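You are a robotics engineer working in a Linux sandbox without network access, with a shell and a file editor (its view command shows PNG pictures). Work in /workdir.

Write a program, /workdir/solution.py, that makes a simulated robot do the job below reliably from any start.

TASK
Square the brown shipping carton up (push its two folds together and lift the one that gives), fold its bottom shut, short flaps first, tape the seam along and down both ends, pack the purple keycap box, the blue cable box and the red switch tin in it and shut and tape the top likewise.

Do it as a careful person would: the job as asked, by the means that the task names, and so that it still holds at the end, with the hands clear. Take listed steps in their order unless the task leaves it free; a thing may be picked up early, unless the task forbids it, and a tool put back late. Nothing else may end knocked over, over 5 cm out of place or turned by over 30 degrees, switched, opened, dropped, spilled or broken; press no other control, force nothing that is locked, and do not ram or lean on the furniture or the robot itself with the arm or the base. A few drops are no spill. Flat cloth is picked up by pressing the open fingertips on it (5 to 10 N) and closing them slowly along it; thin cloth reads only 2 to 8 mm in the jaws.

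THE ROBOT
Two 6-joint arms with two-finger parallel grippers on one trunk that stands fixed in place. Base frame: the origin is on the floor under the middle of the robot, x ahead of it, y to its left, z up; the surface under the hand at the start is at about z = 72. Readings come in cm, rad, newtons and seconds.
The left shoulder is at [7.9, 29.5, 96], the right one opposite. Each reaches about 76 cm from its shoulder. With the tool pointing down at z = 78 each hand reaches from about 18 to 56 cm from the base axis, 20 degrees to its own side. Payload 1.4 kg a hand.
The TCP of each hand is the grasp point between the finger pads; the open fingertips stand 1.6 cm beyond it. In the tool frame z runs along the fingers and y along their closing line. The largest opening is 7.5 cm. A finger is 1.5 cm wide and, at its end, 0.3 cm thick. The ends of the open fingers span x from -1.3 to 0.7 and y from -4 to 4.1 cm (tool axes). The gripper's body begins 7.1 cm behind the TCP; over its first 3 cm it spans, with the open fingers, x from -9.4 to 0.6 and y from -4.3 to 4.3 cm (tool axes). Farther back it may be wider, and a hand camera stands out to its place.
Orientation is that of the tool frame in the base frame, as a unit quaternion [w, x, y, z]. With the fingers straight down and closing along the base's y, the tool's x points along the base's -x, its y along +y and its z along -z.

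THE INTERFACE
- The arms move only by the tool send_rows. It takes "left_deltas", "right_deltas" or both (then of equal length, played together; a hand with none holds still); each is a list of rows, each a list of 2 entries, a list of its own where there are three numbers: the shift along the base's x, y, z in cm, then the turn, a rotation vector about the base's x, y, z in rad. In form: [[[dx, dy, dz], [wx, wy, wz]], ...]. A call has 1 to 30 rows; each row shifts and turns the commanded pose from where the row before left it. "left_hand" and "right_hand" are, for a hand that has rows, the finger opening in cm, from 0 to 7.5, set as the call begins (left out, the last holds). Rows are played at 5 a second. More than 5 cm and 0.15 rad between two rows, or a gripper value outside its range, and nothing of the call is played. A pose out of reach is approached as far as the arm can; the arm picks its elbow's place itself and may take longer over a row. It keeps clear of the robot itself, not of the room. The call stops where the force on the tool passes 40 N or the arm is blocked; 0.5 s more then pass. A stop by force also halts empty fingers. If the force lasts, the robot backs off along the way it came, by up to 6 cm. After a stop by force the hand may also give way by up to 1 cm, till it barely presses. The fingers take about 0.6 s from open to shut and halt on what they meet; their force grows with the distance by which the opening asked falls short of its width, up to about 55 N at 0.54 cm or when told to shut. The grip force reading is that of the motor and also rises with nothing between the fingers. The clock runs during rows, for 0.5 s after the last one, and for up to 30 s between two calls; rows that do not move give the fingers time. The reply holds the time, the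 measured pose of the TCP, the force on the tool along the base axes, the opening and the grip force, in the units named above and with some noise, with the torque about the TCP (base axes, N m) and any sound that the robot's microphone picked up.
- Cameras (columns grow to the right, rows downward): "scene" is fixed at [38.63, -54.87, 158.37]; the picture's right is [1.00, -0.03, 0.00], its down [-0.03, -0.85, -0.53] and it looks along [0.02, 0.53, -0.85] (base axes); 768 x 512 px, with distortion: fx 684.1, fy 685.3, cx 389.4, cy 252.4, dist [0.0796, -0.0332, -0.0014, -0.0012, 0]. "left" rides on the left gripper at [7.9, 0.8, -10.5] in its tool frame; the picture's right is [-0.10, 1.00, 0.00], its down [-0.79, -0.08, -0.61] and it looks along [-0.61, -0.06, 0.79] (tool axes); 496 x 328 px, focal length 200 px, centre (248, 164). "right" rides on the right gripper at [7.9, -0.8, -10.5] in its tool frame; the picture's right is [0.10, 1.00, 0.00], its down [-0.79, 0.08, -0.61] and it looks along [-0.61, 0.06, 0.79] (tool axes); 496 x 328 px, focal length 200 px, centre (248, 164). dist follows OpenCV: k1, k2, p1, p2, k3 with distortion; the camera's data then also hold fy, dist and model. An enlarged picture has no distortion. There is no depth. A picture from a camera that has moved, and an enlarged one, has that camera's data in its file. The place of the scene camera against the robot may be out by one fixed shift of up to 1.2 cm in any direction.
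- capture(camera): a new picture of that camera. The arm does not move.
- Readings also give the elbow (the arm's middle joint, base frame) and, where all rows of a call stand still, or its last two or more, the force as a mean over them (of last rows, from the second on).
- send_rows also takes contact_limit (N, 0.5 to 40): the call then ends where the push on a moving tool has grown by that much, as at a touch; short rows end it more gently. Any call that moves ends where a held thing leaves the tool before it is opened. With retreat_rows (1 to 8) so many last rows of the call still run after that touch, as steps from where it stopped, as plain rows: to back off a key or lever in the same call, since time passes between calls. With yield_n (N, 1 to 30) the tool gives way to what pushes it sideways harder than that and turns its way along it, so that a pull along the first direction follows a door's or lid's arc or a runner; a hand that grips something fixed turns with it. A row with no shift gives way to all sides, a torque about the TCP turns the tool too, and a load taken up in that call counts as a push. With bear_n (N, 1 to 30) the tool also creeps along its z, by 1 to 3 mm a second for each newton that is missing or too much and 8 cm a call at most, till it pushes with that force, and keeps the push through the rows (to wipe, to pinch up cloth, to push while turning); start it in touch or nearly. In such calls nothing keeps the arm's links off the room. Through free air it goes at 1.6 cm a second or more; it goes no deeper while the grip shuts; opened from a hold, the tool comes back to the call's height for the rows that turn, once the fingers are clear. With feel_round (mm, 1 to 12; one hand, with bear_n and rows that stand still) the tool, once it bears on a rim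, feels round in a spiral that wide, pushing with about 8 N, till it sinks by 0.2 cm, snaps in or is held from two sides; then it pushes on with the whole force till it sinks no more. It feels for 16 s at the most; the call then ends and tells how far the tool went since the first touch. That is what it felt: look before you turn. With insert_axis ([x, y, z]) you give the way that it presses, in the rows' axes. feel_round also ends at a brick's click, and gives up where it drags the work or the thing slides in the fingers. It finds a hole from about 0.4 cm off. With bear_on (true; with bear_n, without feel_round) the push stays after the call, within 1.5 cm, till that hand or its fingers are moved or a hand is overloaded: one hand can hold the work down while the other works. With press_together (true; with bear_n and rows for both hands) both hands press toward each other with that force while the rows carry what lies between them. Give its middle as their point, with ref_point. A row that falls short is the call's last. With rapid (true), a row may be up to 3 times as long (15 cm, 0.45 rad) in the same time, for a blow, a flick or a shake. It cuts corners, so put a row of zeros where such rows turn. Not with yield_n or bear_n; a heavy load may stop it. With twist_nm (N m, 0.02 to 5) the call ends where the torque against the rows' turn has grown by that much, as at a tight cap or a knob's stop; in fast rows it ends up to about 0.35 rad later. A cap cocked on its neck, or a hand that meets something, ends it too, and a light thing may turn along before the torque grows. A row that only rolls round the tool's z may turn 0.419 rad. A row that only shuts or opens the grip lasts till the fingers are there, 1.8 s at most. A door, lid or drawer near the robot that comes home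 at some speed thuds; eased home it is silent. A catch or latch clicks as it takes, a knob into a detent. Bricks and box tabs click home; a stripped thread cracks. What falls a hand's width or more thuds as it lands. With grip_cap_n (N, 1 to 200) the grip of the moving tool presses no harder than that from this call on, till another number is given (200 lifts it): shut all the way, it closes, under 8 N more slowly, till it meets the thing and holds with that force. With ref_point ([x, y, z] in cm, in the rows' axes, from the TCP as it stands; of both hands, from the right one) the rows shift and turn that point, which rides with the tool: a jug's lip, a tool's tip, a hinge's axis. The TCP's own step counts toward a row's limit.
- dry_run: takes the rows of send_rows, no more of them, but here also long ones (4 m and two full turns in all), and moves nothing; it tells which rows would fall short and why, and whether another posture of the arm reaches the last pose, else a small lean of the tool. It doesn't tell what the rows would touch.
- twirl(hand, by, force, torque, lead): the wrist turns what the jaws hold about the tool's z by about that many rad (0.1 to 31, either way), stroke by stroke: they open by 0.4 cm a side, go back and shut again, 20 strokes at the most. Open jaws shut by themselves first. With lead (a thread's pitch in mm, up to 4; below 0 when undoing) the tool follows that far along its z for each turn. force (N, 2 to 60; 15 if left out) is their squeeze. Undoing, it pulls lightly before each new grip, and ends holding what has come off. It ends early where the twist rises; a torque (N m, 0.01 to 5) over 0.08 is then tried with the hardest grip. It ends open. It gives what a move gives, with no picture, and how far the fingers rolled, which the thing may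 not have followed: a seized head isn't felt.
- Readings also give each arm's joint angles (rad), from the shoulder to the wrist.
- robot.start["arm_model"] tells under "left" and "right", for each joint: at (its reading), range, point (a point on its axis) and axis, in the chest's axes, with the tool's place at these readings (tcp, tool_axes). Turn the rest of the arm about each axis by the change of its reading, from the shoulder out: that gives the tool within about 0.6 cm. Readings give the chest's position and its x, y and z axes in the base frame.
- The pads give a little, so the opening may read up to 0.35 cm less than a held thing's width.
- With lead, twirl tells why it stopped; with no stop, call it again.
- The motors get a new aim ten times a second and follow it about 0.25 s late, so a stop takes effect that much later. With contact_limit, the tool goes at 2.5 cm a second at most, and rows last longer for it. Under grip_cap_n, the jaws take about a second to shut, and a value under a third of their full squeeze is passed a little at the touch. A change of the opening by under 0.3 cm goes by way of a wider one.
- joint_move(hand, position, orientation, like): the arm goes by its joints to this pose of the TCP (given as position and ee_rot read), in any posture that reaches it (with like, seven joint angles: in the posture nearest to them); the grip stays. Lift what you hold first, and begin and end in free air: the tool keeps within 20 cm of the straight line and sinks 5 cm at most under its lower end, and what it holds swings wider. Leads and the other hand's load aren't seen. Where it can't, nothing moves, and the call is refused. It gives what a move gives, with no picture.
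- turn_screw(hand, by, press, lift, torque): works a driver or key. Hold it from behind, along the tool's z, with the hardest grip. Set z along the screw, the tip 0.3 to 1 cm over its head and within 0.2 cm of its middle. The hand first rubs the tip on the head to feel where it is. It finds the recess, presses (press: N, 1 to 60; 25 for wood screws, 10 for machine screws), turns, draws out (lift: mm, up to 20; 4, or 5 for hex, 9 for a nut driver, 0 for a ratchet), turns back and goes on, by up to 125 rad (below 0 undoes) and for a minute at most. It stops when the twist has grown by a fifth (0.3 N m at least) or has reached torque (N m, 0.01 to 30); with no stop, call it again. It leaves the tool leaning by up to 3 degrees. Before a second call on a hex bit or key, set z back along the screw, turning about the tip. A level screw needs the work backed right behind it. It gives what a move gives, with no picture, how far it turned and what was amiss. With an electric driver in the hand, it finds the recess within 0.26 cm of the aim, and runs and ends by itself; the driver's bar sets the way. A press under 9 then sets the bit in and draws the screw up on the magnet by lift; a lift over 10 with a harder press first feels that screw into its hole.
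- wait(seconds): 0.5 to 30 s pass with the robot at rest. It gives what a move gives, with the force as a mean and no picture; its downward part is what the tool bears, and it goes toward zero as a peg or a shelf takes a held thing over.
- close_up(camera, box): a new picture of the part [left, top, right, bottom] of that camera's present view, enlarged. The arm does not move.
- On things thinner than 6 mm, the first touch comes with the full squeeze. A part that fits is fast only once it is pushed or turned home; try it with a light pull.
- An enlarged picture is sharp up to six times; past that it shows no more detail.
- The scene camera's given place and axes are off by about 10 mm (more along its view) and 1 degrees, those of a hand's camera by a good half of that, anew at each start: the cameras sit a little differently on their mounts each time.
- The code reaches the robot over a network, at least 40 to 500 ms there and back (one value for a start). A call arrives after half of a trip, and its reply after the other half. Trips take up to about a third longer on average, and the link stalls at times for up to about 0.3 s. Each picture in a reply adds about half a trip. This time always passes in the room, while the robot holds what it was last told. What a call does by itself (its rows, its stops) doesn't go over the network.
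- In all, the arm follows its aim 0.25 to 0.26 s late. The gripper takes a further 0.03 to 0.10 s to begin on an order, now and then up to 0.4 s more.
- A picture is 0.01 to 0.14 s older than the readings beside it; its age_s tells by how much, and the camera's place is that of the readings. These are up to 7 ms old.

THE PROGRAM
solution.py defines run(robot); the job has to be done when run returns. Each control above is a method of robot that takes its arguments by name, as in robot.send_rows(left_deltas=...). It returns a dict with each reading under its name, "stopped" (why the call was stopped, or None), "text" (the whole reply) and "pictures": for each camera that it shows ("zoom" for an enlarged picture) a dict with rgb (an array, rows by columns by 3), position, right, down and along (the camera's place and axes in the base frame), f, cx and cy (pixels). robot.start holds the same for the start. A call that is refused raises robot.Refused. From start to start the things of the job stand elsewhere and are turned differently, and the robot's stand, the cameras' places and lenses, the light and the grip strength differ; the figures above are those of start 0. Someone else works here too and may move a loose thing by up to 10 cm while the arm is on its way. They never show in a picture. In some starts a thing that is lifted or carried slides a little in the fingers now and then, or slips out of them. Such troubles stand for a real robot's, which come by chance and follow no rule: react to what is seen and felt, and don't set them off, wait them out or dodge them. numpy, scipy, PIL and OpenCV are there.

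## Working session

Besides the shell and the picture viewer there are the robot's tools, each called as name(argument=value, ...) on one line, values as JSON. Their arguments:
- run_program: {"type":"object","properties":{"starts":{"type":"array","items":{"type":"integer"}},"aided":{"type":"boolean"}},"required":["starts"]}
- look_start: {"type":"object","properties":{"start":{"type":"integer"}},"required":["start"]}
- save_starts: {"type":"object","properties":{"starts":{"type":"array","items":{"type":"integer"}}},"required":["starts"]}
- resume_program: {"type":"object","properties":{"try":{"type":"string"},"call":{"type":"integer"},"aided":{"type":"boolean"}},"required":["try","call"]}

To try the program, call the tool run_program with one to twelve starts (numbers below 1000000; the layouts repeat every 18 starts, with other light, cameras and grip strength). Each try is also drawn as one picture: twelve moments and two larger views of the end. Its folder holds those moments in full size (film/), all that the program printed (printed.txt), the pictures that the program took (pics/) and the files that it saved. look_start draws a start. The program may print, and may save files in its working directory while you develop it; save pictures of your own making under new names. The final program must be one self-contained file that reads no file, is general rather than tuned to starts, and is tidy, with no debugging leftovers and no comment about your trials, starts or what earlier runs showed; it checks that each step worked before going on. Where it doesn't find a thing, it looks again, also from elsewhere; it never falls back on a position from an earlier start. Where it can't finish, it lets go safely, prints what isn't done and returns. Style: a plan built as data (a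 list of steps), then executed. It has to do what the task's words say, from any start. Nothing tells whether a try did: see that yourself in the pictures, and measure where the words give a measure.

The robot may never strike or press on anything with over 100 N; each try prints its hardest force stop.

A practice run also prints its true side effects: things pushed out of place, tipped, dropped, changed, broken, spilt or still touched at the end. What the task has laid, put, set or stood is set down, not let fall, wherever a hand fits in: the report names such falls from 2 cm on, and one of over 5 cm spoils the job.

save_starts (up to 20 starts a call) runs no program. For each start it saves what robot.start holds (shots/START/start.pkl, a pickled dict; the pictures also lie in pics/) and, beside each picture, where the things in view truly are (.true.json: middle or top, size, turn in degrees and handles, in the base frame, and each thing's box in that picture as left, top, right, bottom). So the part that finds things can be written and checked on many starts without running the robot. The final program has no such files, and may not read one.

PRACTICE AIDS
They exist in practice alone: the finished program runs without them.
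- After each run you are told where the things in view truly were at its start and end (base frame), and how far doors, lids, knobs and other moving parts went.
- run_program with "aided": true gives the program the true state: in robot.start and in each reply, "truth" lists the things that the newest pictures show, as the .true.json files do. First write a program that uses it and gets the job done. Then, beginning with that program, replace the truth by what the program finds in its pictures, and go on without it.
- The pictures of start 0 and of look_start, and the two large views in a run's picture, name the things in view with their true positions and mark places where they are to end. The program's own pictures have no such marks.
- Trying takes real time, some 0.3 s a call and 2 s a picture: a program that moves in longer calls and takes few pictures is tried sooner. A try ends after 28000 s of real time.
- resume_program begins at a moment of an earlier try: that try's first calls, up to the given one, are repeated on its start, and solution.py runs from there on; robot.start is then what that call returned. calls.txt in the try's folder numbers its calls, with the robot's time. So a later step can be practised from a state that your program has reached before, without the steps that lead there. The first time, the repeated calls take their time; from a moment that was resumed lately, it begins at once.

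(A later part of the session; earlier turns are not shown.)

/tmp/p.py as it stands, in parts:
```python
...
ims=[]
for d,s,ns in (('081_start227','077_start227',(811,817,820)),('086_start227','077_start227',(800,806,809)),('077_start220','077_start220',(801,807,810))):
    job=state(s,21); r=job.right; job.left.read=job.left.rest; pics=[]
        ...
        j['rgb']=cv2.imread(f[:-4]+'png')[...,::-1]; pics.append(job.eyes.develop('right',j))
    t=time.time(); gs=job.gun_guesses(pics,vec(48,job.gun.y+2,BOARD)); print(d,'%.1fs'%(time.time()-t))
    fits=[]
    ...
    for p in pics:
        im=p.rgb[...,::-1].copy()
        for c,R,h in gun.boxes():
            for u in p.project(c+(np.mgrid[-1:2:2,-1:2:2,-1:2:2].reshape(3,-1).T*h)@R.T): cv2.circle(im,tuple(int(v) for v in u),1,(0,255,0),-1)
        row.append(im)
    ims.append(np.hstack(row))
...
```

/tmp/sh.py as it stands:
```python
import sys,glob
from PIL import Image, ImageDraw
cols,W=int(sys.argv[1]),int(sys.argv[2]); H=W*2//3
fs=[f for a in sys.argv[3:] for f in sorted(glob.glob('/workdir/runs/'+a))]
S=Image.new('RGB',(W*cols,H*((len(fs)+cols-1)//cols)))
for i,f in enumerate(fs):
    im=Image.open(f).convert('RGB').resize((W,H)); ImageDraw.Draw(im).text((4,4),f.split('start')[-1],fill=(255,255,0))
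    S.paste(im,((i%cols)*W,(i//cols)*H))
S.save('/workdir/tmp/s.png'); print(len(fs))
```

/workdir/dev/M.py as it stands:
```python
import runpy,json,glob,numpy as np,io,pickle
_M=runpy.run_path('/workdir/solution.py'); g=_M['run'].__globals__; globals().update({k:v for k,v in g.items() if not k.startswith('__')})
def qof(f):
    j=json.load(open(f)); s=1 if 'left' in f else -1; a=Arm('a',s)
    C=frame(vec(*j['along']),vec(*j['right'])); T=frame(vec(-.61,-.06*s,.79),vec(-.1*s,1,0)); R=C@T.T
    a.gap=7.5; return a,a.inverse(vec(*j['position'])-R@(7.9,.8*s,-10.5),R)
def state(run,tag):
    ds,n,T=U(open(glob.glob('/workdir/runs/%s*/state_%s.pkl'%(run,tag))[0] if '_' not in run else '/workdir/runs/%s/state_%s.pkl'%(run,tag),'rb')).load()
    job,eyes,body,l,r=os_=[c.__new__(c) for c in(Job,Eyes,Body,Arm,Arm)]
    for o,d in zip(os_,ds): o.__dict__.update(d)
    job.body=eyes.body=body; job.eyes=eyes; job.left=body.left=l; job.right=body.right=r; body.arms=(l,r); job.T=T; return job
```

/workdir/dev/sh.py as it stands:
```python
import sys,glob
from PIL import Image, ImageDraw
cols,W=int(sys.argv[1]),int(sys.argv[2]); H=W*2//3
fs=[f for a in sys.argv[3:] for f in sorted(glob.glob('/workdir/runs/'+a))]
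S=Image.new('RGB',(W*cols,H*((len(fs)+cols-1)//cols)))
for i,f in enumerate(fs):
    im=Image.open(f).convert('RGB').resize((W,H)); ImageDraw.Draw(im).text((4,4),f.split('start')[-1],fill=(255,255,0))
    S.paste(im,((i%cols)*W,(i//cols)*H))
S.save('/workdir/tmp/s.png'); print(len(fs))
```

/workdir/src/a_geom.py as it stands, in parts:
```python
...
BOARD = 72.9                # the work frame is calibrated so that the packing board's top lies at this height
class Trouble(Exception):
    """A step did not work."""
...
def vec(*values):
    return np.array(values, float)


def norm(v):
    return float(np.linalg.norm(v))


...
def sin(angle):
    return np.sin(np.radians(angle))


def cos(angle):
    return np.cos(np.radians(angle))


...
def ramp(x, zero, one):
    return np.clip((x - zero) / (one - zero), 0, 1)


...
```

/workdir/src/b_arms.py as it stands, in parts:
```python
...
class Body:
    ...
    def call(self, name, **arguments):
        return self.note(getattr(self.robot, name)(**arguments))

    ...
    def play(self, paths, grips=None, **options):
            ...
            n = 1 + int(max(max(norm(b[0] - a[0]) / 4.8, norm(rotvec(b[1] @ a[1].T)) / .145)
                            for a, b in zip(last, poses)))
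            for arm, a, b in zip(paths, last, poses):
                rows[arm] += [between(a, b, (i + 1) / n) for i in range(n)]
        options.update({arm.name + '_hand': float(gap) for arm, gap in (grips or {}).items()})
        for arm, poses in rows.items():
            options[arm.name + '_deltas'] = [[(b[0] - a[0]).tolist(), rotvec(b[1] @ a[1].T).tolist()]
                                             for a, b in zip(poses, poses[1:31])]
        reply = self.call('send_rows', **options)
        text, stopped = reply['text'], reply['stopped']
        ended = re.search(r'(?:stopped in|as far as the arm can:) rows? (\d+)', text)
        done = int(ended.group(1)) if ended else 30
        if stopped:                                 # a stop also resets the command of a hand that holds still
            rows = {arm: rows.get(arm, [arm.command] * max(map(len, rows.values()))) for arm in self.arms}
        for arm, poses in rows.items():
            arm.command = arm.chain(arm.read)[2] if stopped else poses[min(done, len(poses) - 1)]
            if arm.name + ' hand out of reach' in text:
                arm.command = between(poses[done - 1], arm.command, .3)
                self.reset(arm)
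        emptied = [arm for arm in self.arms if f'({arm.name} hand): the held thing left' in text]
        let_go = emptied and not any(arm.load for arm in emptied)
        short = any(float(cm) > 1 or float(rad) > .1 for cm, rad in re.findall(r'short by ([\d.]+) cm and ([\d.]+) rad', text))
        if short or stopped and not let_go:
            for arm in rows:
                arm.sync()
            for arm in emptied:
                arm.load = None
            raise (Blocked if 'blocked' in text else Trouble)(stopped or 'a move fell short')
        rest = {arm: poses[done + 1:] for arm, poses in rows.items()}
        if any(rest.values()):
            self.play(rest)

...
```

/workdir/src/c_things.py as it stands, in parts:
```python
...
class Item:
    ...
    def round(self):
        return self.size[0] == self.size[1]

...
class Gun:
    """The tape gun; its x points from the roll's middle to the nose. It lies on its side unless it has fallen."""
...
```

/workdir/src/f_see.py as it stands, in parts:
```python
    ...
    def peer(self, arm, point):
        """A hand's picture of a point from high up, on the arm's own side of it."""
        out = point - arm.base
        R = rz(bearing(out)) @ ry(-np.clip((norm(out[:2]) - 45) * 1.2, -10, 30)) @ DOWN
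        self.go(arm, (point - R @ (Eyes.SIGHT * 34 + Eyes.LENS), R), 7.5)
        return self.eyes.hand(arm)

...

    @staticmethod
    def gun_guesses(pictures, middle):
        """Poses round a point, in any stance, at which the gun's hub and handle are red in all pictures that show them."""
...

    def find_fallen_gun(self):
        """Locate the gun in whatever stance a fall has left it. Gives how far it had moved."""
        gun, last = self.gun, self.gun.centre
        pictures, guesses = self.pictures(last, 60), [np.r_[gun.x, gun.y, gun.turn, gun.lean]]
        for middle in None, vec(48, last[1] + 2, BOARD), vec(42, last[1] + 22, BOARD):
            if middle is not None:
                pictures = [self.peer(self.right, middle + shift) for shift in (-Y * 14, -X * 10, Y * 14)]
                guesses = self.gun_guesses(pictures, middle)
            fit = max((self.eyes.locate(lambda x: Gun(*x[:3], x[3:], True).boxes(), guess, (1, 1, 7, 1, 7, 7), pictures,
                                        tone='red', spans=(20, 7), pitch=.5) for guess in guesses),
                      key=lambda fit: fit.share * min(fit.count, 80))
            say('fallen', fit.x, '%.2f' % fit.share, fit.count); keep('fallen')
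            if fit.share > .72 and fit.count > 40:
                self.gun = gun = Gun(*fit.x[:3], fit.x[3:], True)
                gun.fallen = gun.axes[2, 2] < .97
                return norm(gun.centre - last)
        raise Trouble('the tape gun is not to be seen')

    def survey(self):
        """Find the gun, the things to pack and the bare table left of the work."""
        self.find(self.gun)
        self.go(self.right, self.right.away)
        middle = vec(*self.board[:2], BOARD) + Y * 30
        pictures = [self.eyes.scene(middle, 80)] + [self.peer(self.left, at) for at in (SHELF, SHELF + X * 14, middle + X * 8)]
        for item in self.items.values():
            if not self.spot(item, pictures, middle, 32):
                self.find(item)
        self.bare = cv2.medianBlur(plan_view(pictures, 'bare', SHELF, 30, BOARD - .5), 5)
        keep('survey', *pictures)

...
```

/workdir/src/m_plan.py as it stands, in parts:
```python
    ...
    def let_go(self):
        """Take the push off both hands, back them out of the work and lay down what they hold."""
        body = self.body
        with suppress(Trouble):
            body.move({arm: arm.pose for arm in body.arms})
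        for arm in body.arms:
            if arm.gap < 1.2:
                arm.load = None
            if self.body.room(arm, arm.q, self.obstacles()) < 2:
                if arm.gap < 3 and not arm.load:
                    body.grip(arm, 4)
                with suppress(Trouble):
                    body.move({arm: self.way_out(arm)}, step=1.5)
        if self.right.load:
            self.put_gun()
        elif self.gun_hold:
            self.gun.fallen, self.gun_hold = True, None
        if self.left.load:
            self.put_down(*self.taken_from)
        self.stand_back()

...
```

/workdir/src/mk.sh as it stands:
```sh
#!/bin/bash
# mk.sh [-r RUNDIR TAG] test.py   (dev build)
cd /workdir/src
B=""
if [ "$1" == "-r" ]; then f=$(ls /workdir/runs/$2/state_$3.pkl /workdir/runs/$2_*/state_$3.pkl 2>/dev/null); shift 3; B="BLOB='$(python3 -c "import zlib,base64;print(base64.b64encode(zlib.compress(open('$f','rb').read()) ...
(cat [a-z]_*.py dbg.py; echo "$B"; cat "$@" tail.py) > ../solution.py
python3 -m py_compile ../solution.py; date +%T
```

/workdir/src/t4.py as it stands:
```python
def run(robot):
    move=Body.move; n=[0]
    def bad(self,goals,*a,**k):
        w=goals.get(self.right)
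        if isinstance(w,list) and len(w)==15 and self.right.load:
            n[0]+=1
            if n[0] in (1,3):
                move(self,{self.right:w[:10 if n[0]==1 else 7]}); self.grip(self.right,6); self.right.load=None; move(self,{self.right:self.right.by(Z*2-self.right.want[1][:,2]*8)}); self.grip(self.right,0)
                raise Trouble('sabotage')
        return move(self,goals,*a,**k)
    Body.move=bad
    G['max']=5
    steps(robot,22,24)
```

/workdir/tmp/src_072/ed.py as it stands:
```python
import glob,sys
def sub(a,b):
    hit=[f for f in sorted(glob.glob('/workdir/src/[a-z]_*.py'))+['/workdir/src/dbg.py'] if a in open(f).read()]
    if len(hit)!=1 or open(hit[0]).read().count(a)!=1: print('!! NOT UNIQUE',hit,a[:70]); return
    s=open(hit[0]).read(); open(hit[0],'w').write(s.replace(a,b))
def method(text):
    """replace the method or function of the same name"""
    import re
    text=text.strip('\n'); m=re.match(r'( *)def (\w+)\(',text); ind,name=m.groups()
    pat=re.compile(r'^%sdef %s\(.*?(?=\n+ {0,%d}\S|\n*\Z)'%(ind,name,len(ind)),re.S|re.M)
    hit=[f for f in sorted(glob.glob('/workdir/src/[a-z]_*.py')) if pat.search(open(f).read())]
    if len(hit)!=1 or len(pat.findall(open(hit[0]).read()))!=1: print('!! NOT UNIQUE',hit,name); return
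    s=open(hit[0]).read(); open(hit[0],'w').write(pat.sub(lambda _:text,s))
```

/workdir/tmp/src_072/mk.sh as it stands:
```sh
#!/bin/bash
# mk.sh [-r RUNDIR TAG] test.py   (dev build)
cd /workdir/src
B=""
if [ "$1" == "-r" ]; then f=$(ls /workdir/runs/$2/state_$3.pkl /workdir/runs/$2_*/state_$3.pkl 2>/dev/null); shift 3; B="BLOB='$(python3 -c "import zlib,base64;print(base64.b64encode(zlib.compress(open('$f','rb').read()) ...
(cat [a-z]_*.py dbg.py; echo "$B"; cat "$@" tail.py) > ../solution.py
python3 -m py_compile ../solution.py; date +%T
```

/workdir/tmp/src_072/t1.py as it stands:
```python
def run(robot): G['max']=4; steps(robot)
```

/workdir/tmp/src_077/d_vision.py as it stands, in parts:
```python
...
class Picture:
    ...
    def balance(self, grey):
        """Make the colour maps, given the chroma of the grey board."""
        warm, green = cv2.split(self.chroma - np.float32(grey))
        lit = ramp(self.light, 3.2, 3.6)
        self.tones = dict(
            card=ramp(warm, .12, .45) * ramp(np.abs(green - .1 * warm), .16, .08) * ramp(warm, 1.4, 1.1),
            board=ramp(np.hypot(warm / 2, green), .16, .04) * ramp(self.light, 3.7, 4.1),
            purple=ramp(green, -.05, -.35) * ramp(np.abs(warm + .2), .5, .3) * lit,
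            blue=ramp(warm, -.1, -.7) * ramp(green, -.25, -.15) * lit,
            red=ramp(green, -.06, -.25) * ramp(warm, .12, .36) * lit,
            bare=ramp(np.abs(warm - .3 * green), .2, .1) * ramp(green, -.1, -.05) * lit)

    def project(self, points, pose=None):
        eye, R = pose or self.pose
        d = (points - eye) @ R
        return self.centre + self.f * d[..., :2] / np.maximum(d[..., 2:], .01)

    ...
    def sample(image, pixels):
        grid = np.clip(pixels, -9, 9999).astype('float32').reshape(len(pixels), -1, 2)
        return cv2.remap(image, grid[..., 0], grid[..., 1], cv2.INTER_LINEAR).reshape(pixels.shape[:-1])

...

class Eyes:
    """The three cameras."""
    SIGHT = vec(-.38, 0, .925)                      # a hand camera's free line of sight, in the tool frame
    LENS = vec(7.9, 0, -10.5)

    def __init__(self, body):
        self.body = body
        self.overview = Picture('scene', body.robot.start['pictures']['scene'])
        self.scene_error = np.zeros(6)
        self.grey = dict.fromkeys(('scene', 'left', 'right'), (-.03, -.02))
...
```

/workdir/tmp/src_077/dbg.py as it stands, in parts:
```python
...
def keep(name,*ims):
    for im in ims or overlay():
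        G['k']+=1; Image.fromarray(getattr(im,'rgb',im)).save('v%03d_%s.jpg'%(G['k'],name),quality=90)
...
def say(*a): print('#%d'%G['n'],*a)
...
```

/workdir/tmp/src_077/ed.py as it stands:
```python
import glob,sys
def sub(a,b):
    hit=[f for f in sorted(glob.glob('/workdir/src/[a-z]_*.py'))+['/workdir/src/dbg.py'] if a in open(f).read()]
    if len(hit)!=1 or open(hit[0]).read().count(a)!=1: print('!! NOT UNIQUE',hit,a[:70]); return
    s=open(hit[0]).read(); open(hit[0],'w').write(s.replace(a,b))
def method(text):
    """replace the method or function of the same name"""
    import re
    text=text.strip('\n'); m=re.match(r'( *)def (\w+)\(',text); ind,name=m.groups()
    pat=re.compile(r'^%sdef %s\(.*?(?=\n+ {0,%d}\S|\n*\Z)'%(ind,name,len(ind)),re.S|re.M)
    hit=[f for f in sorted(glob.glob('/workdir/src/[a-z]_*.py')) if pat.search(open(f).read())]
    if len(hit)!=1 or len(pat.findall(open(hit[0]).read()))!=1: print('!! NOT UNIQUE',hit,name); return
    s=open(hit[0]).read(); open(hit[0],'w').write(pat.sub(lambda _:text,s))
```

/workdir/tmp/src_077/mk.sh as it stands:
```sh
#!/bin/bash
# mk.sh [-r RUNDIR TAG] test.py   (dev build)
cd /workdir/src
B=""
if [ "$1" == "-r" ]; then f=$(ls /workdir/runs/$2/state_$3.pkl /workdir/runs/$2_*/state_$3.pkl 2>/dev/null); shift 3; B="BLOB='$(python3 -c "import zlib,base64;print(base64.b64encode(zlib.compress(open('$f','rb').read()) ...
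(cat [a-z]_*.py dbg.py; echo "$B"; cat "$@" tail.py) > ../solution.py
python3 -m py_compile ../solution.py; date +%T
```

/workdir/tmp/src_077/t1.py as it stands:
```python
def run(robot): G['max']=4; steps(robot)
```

View /workdir/tmp/s.png

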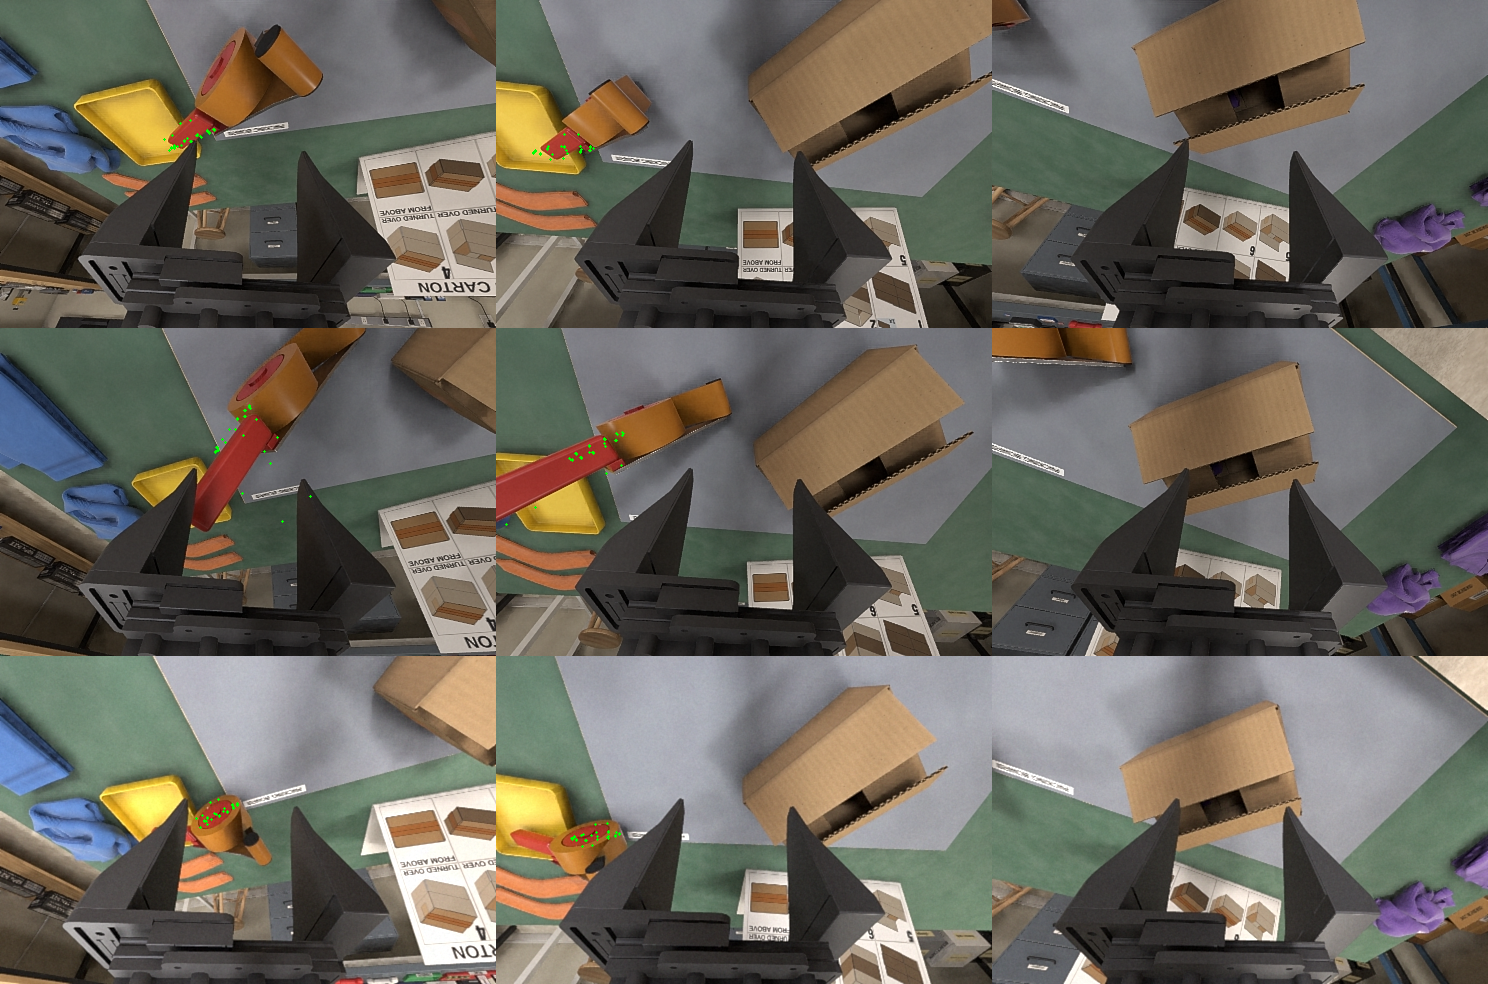

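```bash
cd /workdir/src; cat > /tmp/e.py <<'E'
from ed import *
import re
s=open('f_see.py').read()
a=s.index('    @staticmethod\n    def gun_guesses'); b=s.index('    def survey(self):')
s=s[:a]+'''    def find_fallen_gun(self):
        """Locate the gun in whatever stance a fall has left it. Gives how far it had moved."""
        gun, last = self.gun, self.gun.centre
        if gun.axes[2, 2] < .97 and gun_likeness(np.r_[gun.x, gun.y, gun.turn, gun.lean][None], self.pictures(last, 60), .01) > .6:
            return 0
        for middle in vec(48, last[1] + 2, BOARD), vec(42, last[1] + 22, BOARD):
            pictures = [self.peer(self.right, middle + shift) for shift in (-Y * 14, -X * 10, Y * 14)]
            x = gun_search(pictures, middle)[0]
            pictures += [self.peer(self.right, vec(min(x[0], 56), x[1] + aside, BOARD + 3)) for aside in (5, -10)]
            x, likeness = gun_search(pictures, middle)
            say('fallen', x, '%.2f' % likeness); keep('fallen', *pictures)
            if likeness > .6:
                self.gun = gun = Gun(*x[:3], x[3:], True)
                gun.fallen = gun.axes[2, 2] < .97
                return norm(gun.centre - last)
        raise Trouble('the tape gun is not to be seen')

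'''+s[b:]
open('f_see.py','w').write(s)
sub('''            bare=ramp(''','''            orange=ramp(warm, 1.1, 1.4) * ramp(green - .2 * warm, .1, 0) * lit,
            bare=ramp(''')
sub('''class Eyes:
''','''def gun_likeness(poses, pictures, doubt):
    """For rows of the gun's x, y, turn and lean: how well roll, roller and handle have their colours in all pictures."""
    reels = [(5 * cos(a), 5 * sin(a), z) for a in range(0, 360, 60) for z in (-2, 2)] + [(*Gun.ROLLER[:2], z) for z in (-1, 0, 0, 1)]
    handle = [(x, -2.6 + y, z) for x in (-18, -13, -8) for y in (-.6, .6) for z in (-1, 1)]
    axes = Rotation.from_euler('ZYX', poses[:, [2, 4, 5]], degrees=True).as_matrix()
    points = np.array(reels + handle) @ axes.transpose(0, 2, 1) + (poses[:, [0, 1, 3]] + Gun(0, 0, 0).centre)[:, None]
    hits, views = 0, doubt
    for picture in pictures:
        pixels = picture.project(points)
        red, orange = (picture.sample(cv2.GaussianBlur(picture.tones[tone], (0, 0), 2.5), pixels) for tone in ('red', 'orange'))
        orange[:, len(reels):] *= .6                # the roll may hide the handle
        free = picture.sample(picture.free, pixels)
        hits, views = hits + np.minimum(red + orange, 1) * free, views + free
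    return ((hits / views) ** 2).mean(1)


def gun_search(pictures, middle):
    """The likeliest pose of the gun round a point, in any stance, and its likeness: many are tried and the best refined."""
    rng = np.random.default_rng(0)
    poses = rng.uniform((-24, -28, 0, -1, -70, -120), (24, 28, 360, 9, 70, 120), (30000, 6)) + (*middle[:2], 0, 0, 0, 0)
    for count, pace in zip(np.geomspace(400, 20, 24).astype(int), np.geomspace(1.5, .08, 24)):
        poses = poses[np.argsort(-gun_likeness(poses, pictures, .3))[:count]]
        tries = poses + rng.normal(size=(60, count, 6)) * (2, 2, 20, 2, 20, 30) * np.linspace(0, pace, 60)[:, None, None]
        likeness = gun_likeness(tries.reshape(-1, 6), pictures, .3).reshape(60, count)
        poses = tries[likeness.argmax(0), np.arange(count)]
    return poses[likeness.max(0).argmax()], likeness.max()


class Eyes:
''')
E
PYTHONPATH=.:$PYTHONPATH python3 /tmp/e.py; ./mk.sh t1.py; cd ..; python3 - <<'E'
s=open('/tmp/p.py').read()
a=s.index('    t=time.time(); gs='); b=s.index('    row=[]')
s=s[:a]+'''    t=time.time(); x,l=gun_search(pics,vec(48,job.gun.y+2,BOARD)); gun=Gun(*x[:3],x[3:],True); print(d,'%.1fs'%(time.time()-t),x,'%.2f'%l,'mid',gun.centre-gun.axes@(3.25,.78,0),[round(float(gun_likeness(x[None],[p],.01)[0]),2) for p in pics])
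'''+s[b:]
s=s.replace('(811,817,820)','(808,811,814,817)').replace('(800,806,809)','(797,800,803,806)').replace('(801,807,810)','(798,801,804,807)')
s=s.replace("im=p.rgb[...,::-1].copy()","im=p.rgb[...,::-1].copy(); im[p.tones['orange']>.5,0]=200").replace("row.append(im)","row.append(im[:220,:380])")
open('/tmp/p.py','w').write(s)
E
python3 /tmp/p.py
```

```text
14:13:27
081_start227 1.5s [ 59.1 -57.3 139.2  -2.1 -33.  -78.4] 0.60 mid [ 61.6 -59.2  72.6] [0.77, 0.69, 0.69, 0.58]
086_start227 1.4s [ 46.7 -47.9 112.2   1.5  55.3 -98.5] 0.68 mid [ 47.  -49.1  80.4] [0.77, 0.73, 0.46, 0.79]
077_start220 1.4s [ 71.  -68.1 331.5 -10.   43.7 128.7] 0.80 mid [ 68.8 -66.3  67.6] [0.97, 0.91, 0.94, 0.63]
```

View /workdir/tmp/s.png

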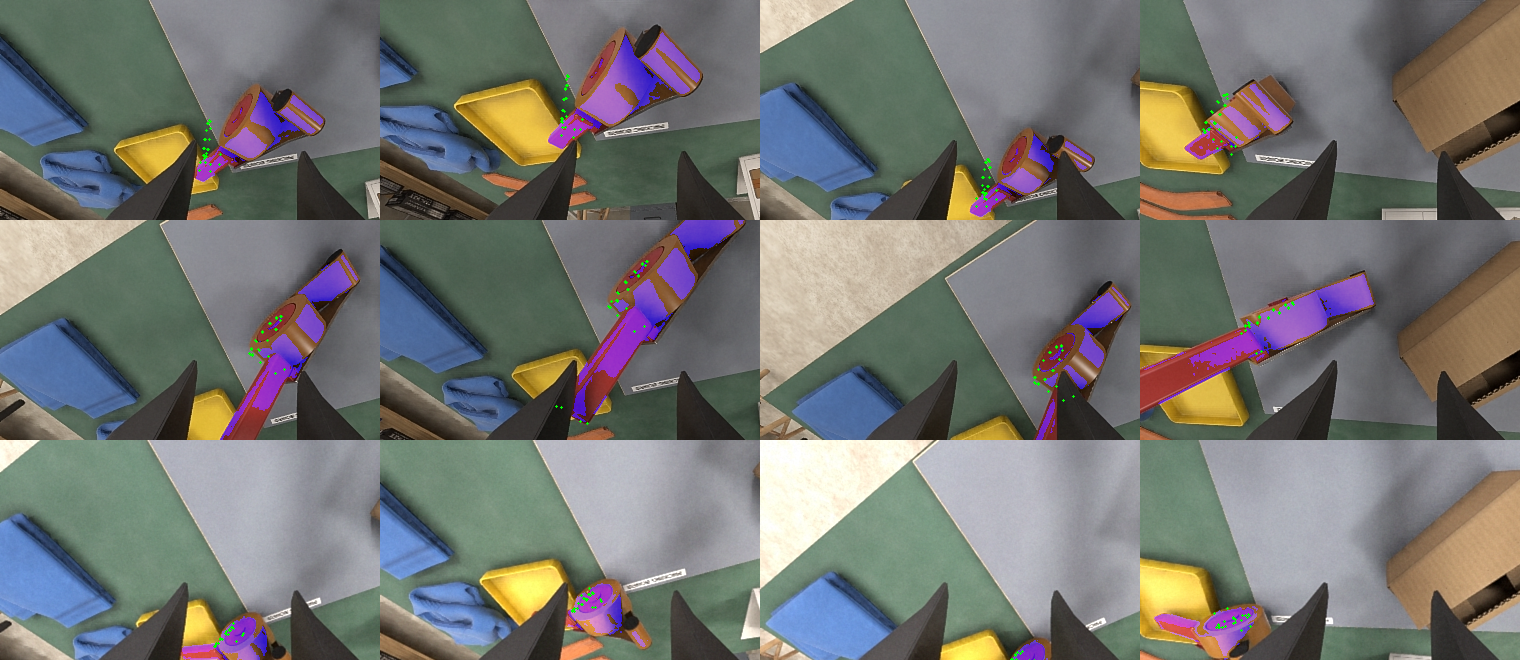

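```bash
cd /workdir; cat >> /tmp/p.py <<'E'
E
python3 - <<'E'
s=open('/tmp/p.py').read()
s=s[:s.index('    t=time.time(); x,l')]+'''    p=pics[1]; c=p.chroma-np.float32(job.eyes.grey['right']); np.set_printoptions(precision=2)
    from scipy.cluster.vq import kmeans2
    v=np.dstack([c,p.light/4])[:220].reshape(-1,3); v=v[v[:,0]>.6]; cs,lab=kmeans2(v*(1,3,1),10,seed=1,minit='++')
    print(d,' '.join('(%.2f %.2f %.1f n%d)'%(k[0],k[1]/3,k[2]*4,(lab==i).sum()) for i,k in sorted(enumerate(cs),key=lambda k:k[1][0])))
'''
open('/tmp/q.py','w').write(s)
E
python3 /tmp/q.py
```

```text
081_start227 (0.68 0.07 4.3 n4423) (0.86 -0.28 4.5 n503) (0.88 0.00 4.6 n1514) (1.16 0.39 5.0 n3976) (1.16 0.14 4.4 n2588) (1.28 -0.43 4.4 n929) (1.46 0.25 4.4 n3727) (1.48 -0.17 4.3 n149) (1.52 0.49 4.7 n1297) (1.84 0.65 4.7 n1032)
086_start227 (0.67 0.06 4.4 n5938) (0.92 -0.17 4.3 n499) (0.93 0.31 4.6 n502) (1.03 -0.37 4.3 n1383) (1.05 0.09 4.3 n2240) (1.32 -0.46 4.3 n2999) (1.34 0.47 4.8 n1143) (1.39 0.22 4.3 n2452) (1.55 0.28 4.0 n1486) (1.75 0.64 4.6 n427)
077_start220 (0.67 0.06 4.7 n2624) (0.84 0.26 4.7 n435) (0.96 0.04 4.8 n1687) (0.97 0.39 5.3 n1970) (1.27 0.18 4.6 n1446) (1.35 -0.15 4.5 n204) (1.35 -0.40 4.5 n576) (1.37 0.48 5.0 n865) (1.56 0.30 4.5 n408) (1.83 0.64 4.9 n474)
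```

```bash
cd /workdir/src; cat > /tmp/e.py <<'E'
from ed import *
sub('orange=ramp(warm, 1.1, 1.4) * ramp(green - .2 * warm, .1, 0) * lit','orange=ramp(warm, .76, .9) * ramp(green - .22 * warm, .08, 0) * ramp(green, -.25, -.06) * lit')
sub('''        orange[:, len(reels):] *= .6                # the roll may hide the handle
''','''        red[:, :len(reels)] *= .85                  # hub and handle may hide the roll, and the roll the handle
        orange[:, len(reels):] *= .6
''')
sub('''    return ((hits / views) ** 2).mean(1)
''','''    resting = ramp(np.abs(points[..., 2].min(1) - BOARD - .4), 6, 1.1)
    return ((hits / views) ** 2).mean(1) * resting
''')
E
PYTHONPATH=.:$PYTHONPATH python3 /tmp/e.py; ./mk.sh t1.py; cd ..; sed -i "s/; im\[p.tones\['orange'\]>.5,0\]=200//" /tmp/p.py; python3 /tmp/p.py
```

```text
14:13:50
081_start227 1.5s [  56.1  -50.4  127.6    1.7  -20.3 -104.1] 0.72 mid [ 57.9 -53.2  77. ] [0.81, 0.77, 0.71, 0.81]
086_start227 1.4s [  45.6  -45.7  107.8    1.4   54.5 -101.4] 0.76 mid [ 45.8 -46.9  80.3] [0.9, 0.7, 0.5, 0.86]
077_start220 1.4s [  60.1  -58.6  108.     2.7  -25.2 -112. ] 0.63 mid [ 60.9 -61.8  77.8] [0.76, 0.46, 0.52, 0.65]
```

View /workdir/tmp/s.png

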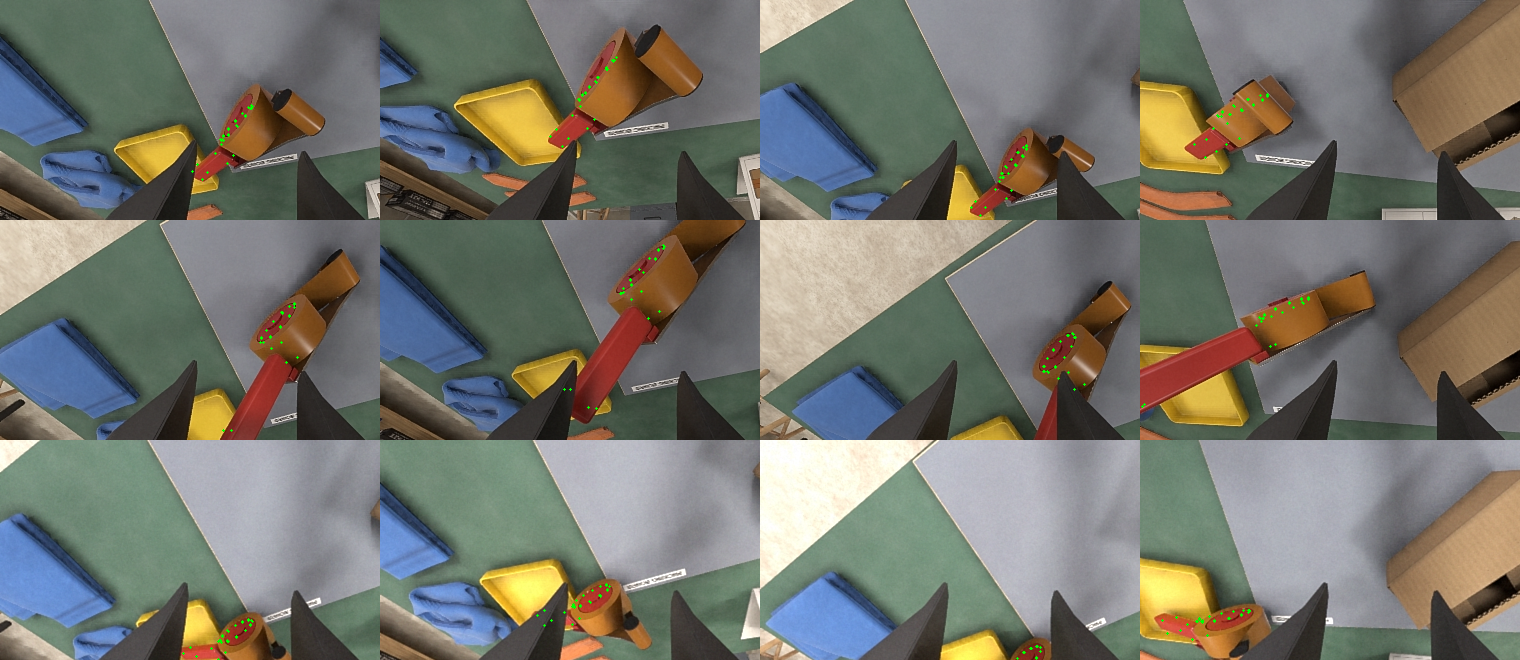

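```bash
cd /workdir/src; cat > /tmp/e.py <<'E'
from ed import *
sub('''    reels = [(5 * cos(a), 5 * sin(a), z) for a in range(0, 360, 60) for z in (-2, 2)] + [(*Gun.ROLLER[:2], z) for z in (-1, 0, 0, 1)]
    handle = [(x, -2.6 + y, z) for x in (-18, -13, -8) for y in (-.6, .6) for z in (-1, 1)]
''','''    reels = [(5.3 * cos(a), 5.3 * sin(a), z) for a in range(0, 360, 40) for z in (-2.2, 2.2)]
    reels += [Gun.ROLLER + Z * z for z in (-1.6, -1, 0, 1)]
    handle = [(x, -2.6 + y, z) for x in (-18.3, -15, -11, -7) for y in (-.8, .8) for z in (-1.2, 1.2)]
''')
sub('BOARD - .4), 6, 1.1)','BOARD - .35), 5, .3)')
E
PYTHONPATH=.:$PYTHONPATH python3 /tmp/e.py; ./mk.sh t1.py; cd ..; python3 /tmp/p.py; echo "truth 55.6 -52.4 78.3 126 | 45.3 -47.7 81.6 111 | 60.8 -62.2 77.5 97"
```

```text
14:14:04
081_start227 1.9s [  55.   -49.6  128.     2.7  -21.2 -100.8] 0.61 mid [ 56.9 -52.3  78. ] [0.67, 0.68, 0.57, 0.69]
086_start227 1.8s [ 45.6 -46.3 109.7   2.6  52.2 -96.6] 0.66 mid [ 45.9 -47.6  81.4] [0.76, 0.65, 0.44, 0.76]
077_start220 1.8s [  61.   -61.1  336.2    2.3   35.4 -161.8] 0.55 mid [ 59.  -59.4  80.2] [0.7, 0.66, 0.37, 0.41]
truth 55.6 -52.4 78.3 126 | 45.3 -47.7 81.6 111 | 60.8 -62.2 77.5 97
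```

```bash
cd /workdir/src; cat > /tmp/e.py <<'E'
from ed import *
sub('''        if gun.axes[2, 2] < .97 and gun_likeness(np.r_[gun.x, gun.y, gun.turn, gun.lean][None], self.pictures(last, 60), .01) > .6:
''','''        if gun.lean.any() and gun_likeness(vec((gun.x, gun.y, gun.turn, *gun.lean)), self.pictures(last, 60), .01)[0] > .3:
''')
sub('if likeness > .6:','if likeness > .5:')
sub('''        elif self.gun_hold:
            self.gun.fallen, self.gun_hold = True, None
''','''        elif self.gun_hold or self.gun.fallen:
            self.gun, self.gun_hold = Gun(self.gun.x, self.gun.y, self.gun.turn, fallen=True), None
''')
E
PYTHONPATH=.:$PYTHONPATH python3 /tmp/e.py; sed -i "s/G\['max'\]=5/G['max']=4/" t4.py; ./mk.sh -r 077_start227 21 t4.py
```

```text
14:14:17
```

resume_program(try="runs/077_start227", call=604, aided=true)

```text
start 227: the program ran to its end; ended at 1405 s after 137 calls; force stops 0; side effects: order tape gun on the floor; picture: runs/087_start227/film.png
truly, at the start (base frame, cm): brown shipping carton middle [46.7, -13.6, 73.1], turned -46.0 degrees; purple keycap box middle [43.1, 14.8, 74.4], turned -11.0 degrees; brown shipping carton inside top [43.7, -16.5, 80.7], turned -46.0 degrees; blue cable box middle [54.8, 18.5, 74.6], turned -67.0 degrees; red switch tin middle [33.4, 6.0, 75.0], turned 11.0 degrees; brown shipping carton left bottom flap middle [38.7, -17.1, 73.7], turned to 0.0 degrees (shut 90.0, open 0.0); brown shipping carton front bottom flap middle [40.5, -19.5, 73.1], turned to 0.0 degrees (shut 90.0, open 0.0); brown shipping carton left wall middle [44.7, -11.4, 73.7], turned to 2.0 degrees (shut 90.0, open 0.0); packing board middle [48.0, -19.9, 72.4], turned -92.0 degrees; brown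 shipping carton left top flap middle [50.6, -5.7, 73.7], turned to 0.0 degrees (shut 90.0, open 0.0); brown shipping carton back bottom flap middle [50.9, -30.4, 74.0], turned to 0.0 degrees (shut 90.0, open 0.0); brown shipping carton front top flap middle [53.0, -7.6, 73.1], turned to 0.0 degrees (shut 90.0, open 0.0); brown shipping carton back wall middle [57.1, -24.4, 74.0], turned to 178.0 degrees (shut 90.0, open 0.0); brown shipping carton right bottom flap middle [53.2, -32.3, 73.3], turned to -0.0 degrees (shut 90.0, open 0.0); brown shipping carton right wall middle [59.2, -26.6, 73.3], turned to 2.0 degrees (shut 90.0, open 0.0); brown shipping carton back top flap middle [63.3, -18.4, 74.0], turned to 0.0 degrees (shut 90.0, open 0.0)
truly, at the end (base frame, cm): brown shipping carton middle [50.9, -11.1, 77.9], turned -46.0 degrees; yellow tray middle [62.2, -70.5, 73.5], turned -90.0 degrees; folded blue shorts middle [38.5, -92.0, 74.3], turned -89.0 degrees; folded blue shorts middle [37.0, -91.8, 72.7], turned -91.0 degrees; folded purple t-shirt middle [39.5, 54.9, 75.1], turned -89.0 degrees; blue shorts middle [62.1, -92.3, 73.9], its own corners (two of the hem, then the upper outer ends) [[60.3, -91.2, 72.2], [69.0, -103.5, 73.1], [72.6, -87.4, 73.6], [71.2, -93.2, 72.1]], the middle of its top edge [70.8, -91.2, 72.9], 31% lying open; folded purple t-shirt middle [39.2, 55.2, 73.0], turned -91.0 degrees; brown shipping carton right wall middle [52.9, -24.1, 77.9], turned to 89.9 degrees (shut 90.0, open 0.0)
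truly, parts that move: brown shipping carton left bottom flap turns from 90 (shut) to 0 (open) degrees: 0 at the start, 0 to 89.7 on the way, 89.7 at the end; brown shipping carton front bottom flap turns from 90 (shut) to 0 (open) degrees: 0 at the start, 0 to 89.9 on the way, 89.9 at the end; brown shipping carton left wall turns from 90 (shut) to 0 (open) degrees: 2 at the start, 2 to 89.9 on the way, 89.9 at the end; brown shipping carton left top flap turns from 90 (shut) to 0 (open) degrees: 0 at the start, 0 to 90 on the way, 87.1 at the end; brown shipping carton back bottom flap turns from 90 (shut) to 0 (open) degrees: 0 at the start, 0 to 89.8 on the way, 89.8 at the end; brown shipping carton front top flap turns from 90 (shut) to 0 (open) degrees: 0 at the start, 0 to 85.9 on the way, 50.4 at the end; brown shipping carton back wall turns from 90 (shut) to 0 (open) degrees: 178 at the start, 90.1 to 178 on the way, 90.1 at the end; brown shipping carton right bottom flap turns from 90 (shut) to 0 (open) degrees: -0 at the start, -0 to 89.7 on the way, 89.7 at the end
clock None T? [ 45.4 -16.4  77.9] 44 t90 w90? b 89? 89? 89? 89? t 87? 52? 87? 50?
#645 sabotage [('seal', 1958), ('tape', 1899), ('carry_gun', 1441)]
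#676 the tape gun is not to be seen [('seal', 1954), ('turn_gun', 1506), ('have_gun_at', 1497)]
#706 the tape gun is not to be seen [('seal', 1954), ('turn_gun', 1506), ('have_gun_at', 1497)]
#735 the tape gun is not to be seen [('seal', 1954), ('turn_gun', 1506), ('have_gun_at', 1497)]
FAIL #738 RuntimeError('too many troubles') [('run', 2293), ('steps', 2276), ('attempt', 2183), ('DEBUG_TROUBLE', 2266)] T? [ 45.4 -16.4  77.9] 44 t90 w90? b 89? 89? 89? 89? t 87? 52? 87? 50?
```

```bash
cd /workdir; grep -vE "^#[0-9]+ (see|T |-?[0-9.]+ (-?[0-9.]+ -?[0-9]+ )?\[)" runs/087_start227/log.txt | grep -v "^Could" | cut -c1-130 | head -30
```

```text
#605 STEP 22 tape the top
#641 low way [8, 8, 9, 10, 12, 12, 13, 14, 15, 16, 18, 26, 27, 28]
#645 TROUBLE #645 sabotage [('seal', 1958), ('tape', 1899), ('carry_gun', 1441)] T [ 45.4 -16.4  77.9] 44 t90 w90 b 89? 89? 89 89 
  [657] heard: thud
#666 fallen [ 80.8 -78.7 325.5   1.5  23.5 -13.9] 0.29
#676 fallen [  68.1  -69.3  135.     7.5  -29.4 -172.4] 0.18
#676 TROUBLE #676 the tape gun is not to be seen [('seal', 1954), ('turn_gun', 1506), ('have_gun_at', 1497)] T? [ 45.4 -16.4  77.9
#696 fallen [ 80.3 -80.4 334.1   1.7  21.4  -6.9] 0.28
#706 fallen [  71.6  -71.8  123.9    2.8  -15.3 -143.5] 0.21
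#706 TROUBLE #706 the tape gun is not to be seen [('seal', 1954), ('turn_gun', 1506), ('have_gun_at', 1497)] T? [ 45.4 -16.4  77.9
#725 fallen [ 79.6 -77.5 326.3   1.9  24.1 -16.4] 0.28
#735 fallen [ 69.  -69.  330.4   2.6  37.3 -87.6] 0.18
#735 TROUBLE #735 the tape gun is not to be seen [('seal', 1954), ('turn_gun', 1506), ('have_gun_at', 1497)] T? [ 45.4 -16.4  77.9
```

```bash
cd /workdir; python3 dev/sh.py 4 330 '087_start227/v011*' '087_start227/v013*' '087_start227/v015*'
```

```text
3
```

View /workdir/tmp/s.png

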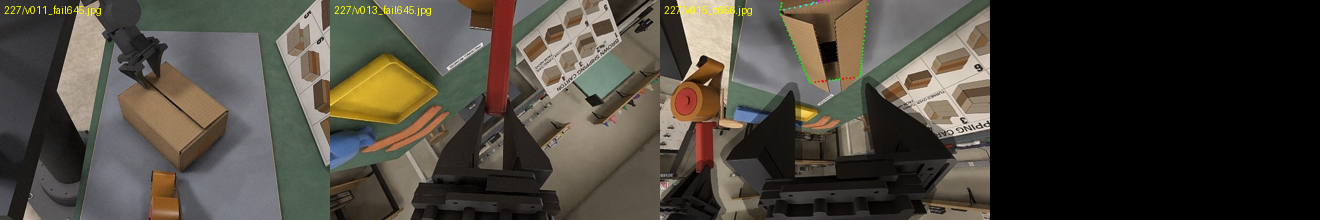

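```bash
cd /workdir/src; cat > /tmp/e.py <<'E'
from ed import *
sub('''        reply = self.call('send_rows', **options)
''','''        gaps = {arm: arm.gap for arm in self.arms}
        reply = self.call('send_rows', **options)
''')
sub('''            for arm in emptied:
                arm.load = None
''','''                if arm in emptied and arm.gap < gaps[arm] - .3:
                    arm.load = None
''')
E
PYTHONPATH=.:$PYTHONPATH python3 /tmp/e.py; grep -n "if short or stopped" -A6 b_arms.py; sed -i 's/; self.grip(self.right,0)//' t4.py; grep -c "right,0)" t4.py; ./mk.sh -r 077_start227 21 t4.py
```

```text
217:        if short or stopped and not let_go:
218-            for arm in rows:
219-                arm.sync()
220-                if arm in emptied and arm.gap < gaps[arm] - .3:
221-                    arm.load = None
222-            raise (Blocked if 'blocked' in text else Trouble)(stopped or 'a move fell short')
223-        rest = {arm: poses[done + 1:] for arm, poses in rows.items()}
0
14:22:44
```

resume_program(try="runs/077_start227", call=604, aided=true)

```text
start 227: the program ran to its end; ended at 1657 s after 272 calls; force stops 0; side effects: none; picture: runs/088_start227/film.png
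truly, at the start (base frame, cm): brown shipping carton middle [46.7, -13.6, 73.1], turned -46.0 degrees; purple keycap box middle [43.1, 14.8, 74.4], turned -11.0 degrees; brown shipping carton inside top [43.7, -16.5, 80.7], turned -46.0 degrees; blue cable box middle [54.8, 18.5, 74.6], turned -67.0 degrees; red switch tin middle [33.4, 6.0, 75.0], turned 11.0 degrees; brown shipping carton left bottom flap middle [38.7, -17.1, 73.7], turned to 0.0 degrees (shut 90.0, open 0.0); brown shipping carton front bottom flap middle [40.5, -19.5, 73.1], turned to 0.0 degrees (shut 90.0, open 0.0); brown shipping carton left wall middle [44.7, -11.4, 73.7], turned to 2.0 degrees (shut 90.0, open 0.0); packing board middle [48.0, -19.9, 72.4], turned -92.0 degrees; brown shipping carton left top flap middle [50.6, -5.7, 73.7], turned to 0.0 degrees (shut 90.0, open 0.0); brown shipping carton back bottom flap middle [50.9, -30.4, 74.0], turned to 0.0 degrees (shut 90.0, open 0.0); brown shipping carton front top flap middle [53.0, -7.6, 73.1], turned to 0.0 degrees (shut 90.0, open 0.0); brown shipping carton back wall middle [57.1, -24.4, 74.0], turned to 178.0 degrees (shut 90.0, open 0.0); brown shipping carton right bottom flap middle [53.2, -32.3, 73.3], turned to -0.0 degrees (shut 90.0, open 0.0); brown shipping carton right wall middle [59.2, -26.6, 73.3], turned to 2.0 degrees (shut 90.0, open 0.0); brown shipping carton back top flap middle [63.3, -18.4, 74.0], turned to 0.0 degrees (shut 90.0, open 0.0)
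truly, at the end (base frame, cm): brown shipping carton middle [51.1, -11.2, 77.9], turned -45.0 degrees; folded purple t-shirt middle [39.5, 54.9, 75.1], turned -89.0 degrees; folded purple t-shirt middle [39.2, 55.2, 73.0], turned -91.0 degrees; red tape gun middle [46.4, -48.3, 75.8], turned 4.0 degrees; brown shipping carton back top flap middle [42.9, -19.3, 82.7], turned to 89.9 degrees (shut 90.0, open 0.0); brown shipping carton back wall middle [40.2, -22.0, 77.9], turned to 90.2 degrees (shut 90.0, open 0.0); brown shipping carton right top flap middle [50.4, -21.5, 82.3], turned to 89.9 degrees (shut 90.0, open 0.0)
truly, parts that move: brown shipping carton left bottom flap turns from 90 (shut) to 0 (open) degrees: 0 at the start, 0 to 89.7 on the way, 89.7 at the end; brown shipping carton front bottom flap turns from 90 (shut) to 0 (open) degrees: 0 at the start, 0 to 90 on the way, 90 at the end; brown shipping carton left wall turns from 90 (shut) to 0 (open) degrees: 2 at the start, 2 to 89.9 on the way, 89.8 at the end; brown shipping carton left top flap turns from 90 (shut) to 0 (open) degrees: 0 at the start, 0 to 90 on the way, 89.9 at the end; brown shipping carton back bottom flap turns from 90 (shut) to 0 (open) degrees: 0 at the start, 0 to 90 on the way, 90 at the end; brown shipping carton front top flap turns from 90 (shut) to 0 (open) degrees: 0 at the start, 0 to 90.3 on the way, 90.2 at the end; brown shipping carton back wall turns from 90 (shut) to 0 (open) degrees: 178 at the start, 90.1 to 178 on the way, 90.2 at the end; brown shipping carton right bottom flap turns from 90 (shut) to 0 (open) degrees: -0 at the start, -0 to 89.7 on the way, 89.7 at the end
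23:875 24:876 clock 1657.0 T [ 45.7 -16.6  77.9] 45 t90 w90 b 89? 90? 89? 90? t 89 89 89? 90?
#644 sabotage [('seal', 1959), ('tape', 1900), ('carry_gun', 1442)]
#673 the tape gun is not in the hand [('seal', 1955), ('turn_gun', 1507), ('have_gun_at', 1500)]
#733 sabotage [('seal', 1959), ('tape', 1900), ('carry_gun', 1442)]
```

```bash
cd /workdir; grep -vE "^#[0-9]+ (see|T |-?[0-9.]+ (-?[0-9.]+ -?[0-9]+ )?\[)" runs/088_start227/log.txt | grep -v "^Could" | cut -c1-130 | head -34
```

```text
#605 STEP 22 tape the top
#641 low way [8, 8, 9, 10, 12, 12, 13, 14, 15, 16, 18, 26, 27, 28]
#644 TROUBLE #644 sabotage [('seal', 1959), ('tape', 1900), ('carry_gun', 1442)] T [ 45.4 -16.3  77.9] 44 t90 w90 b 89? 89? 89 89 
#665 fallen [  49.2  -53.5  109.6    2.8  -20.1 -120.2] 0.66
  [666] the right forearm leant on something, up to 11 N
  [667] the right forearm leant on something, up to 12 N
  [670] the right forearm leant on something, up to 11 N
  [671] the right forearm leant on something, up to 12 N
  [672] the right forearm leant on something, up to 10 N
  [673] the right forearm leant on something, up to 16 N
#673 TROUBLE #673 the tape gun is not in the hand [('seal', 1955), ('turn_gun', 1507), ('have_gun_at', 1500)] T [ 45.4 -16.3  77.9
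  [677] the right forearm leant on something, up to 15 N
#694 fallen [ 48.5 -54.1 128.8   2.6 -22.8 -92.1] 0.54
#703 low way [10, 10, 10, 10, 12, 12, 10, 10, 10, 9, 9, 8, 8, 8]
#711 gun True [ 0.  -0.3  0. ] 0.5037820235115547
#730 low way [8, 8, 9, 10, 12, 12, 13, 14, 15, 16, 18, 26, 27, 28]
#733 TROUBLE #733 sabotage [('seal', 1959), ('tape', 1900), ('carry_gun', 1442)] T [ 45.5 -16.4  77.9] 45 t90 w90 b 89? 89? 89 89 
#754 fallen [ 46.5 -51.8 114.9   0.2  -4.2  -9.2] 0.52
#771 gun True [-0.   0.1  0. ] 0.26727120808459404
#790 low way [8, 8, 9, 10, 12, 12, 13, 14, 15, 16, 18, 26, 27, 28]
#793 hold 0.4 4
#818  l [47.8 -9.3 82.9] err [ 0.   0.3 -0.8] [2. 1. 1.] felt [  0.1  -0.8 -10.5] gap 0.0
  [833] heard: snap, rip
  [839] heard: snap
#840 low way [33, 33, 25, 24, 24, 22, 20, 19, 16, 15, 13, 12, 10, 8]
#853 taped left [7.4 7.4 7.4 7.6 7.5 6.3 6.  5.7]
#856 taped right [7.7 8.2 8.3 8.4 8.2 5.5 5.4 5.1]
#856 SAVED 22 27s
#856 STEP 23 put the tape gun back
#875 gun True [0.8 0.6 0. ] 0.8463090818966386
#875 SAVED 23 27s
#875 STEP 24 take the hands away
#876 SAVED 24 27s
```

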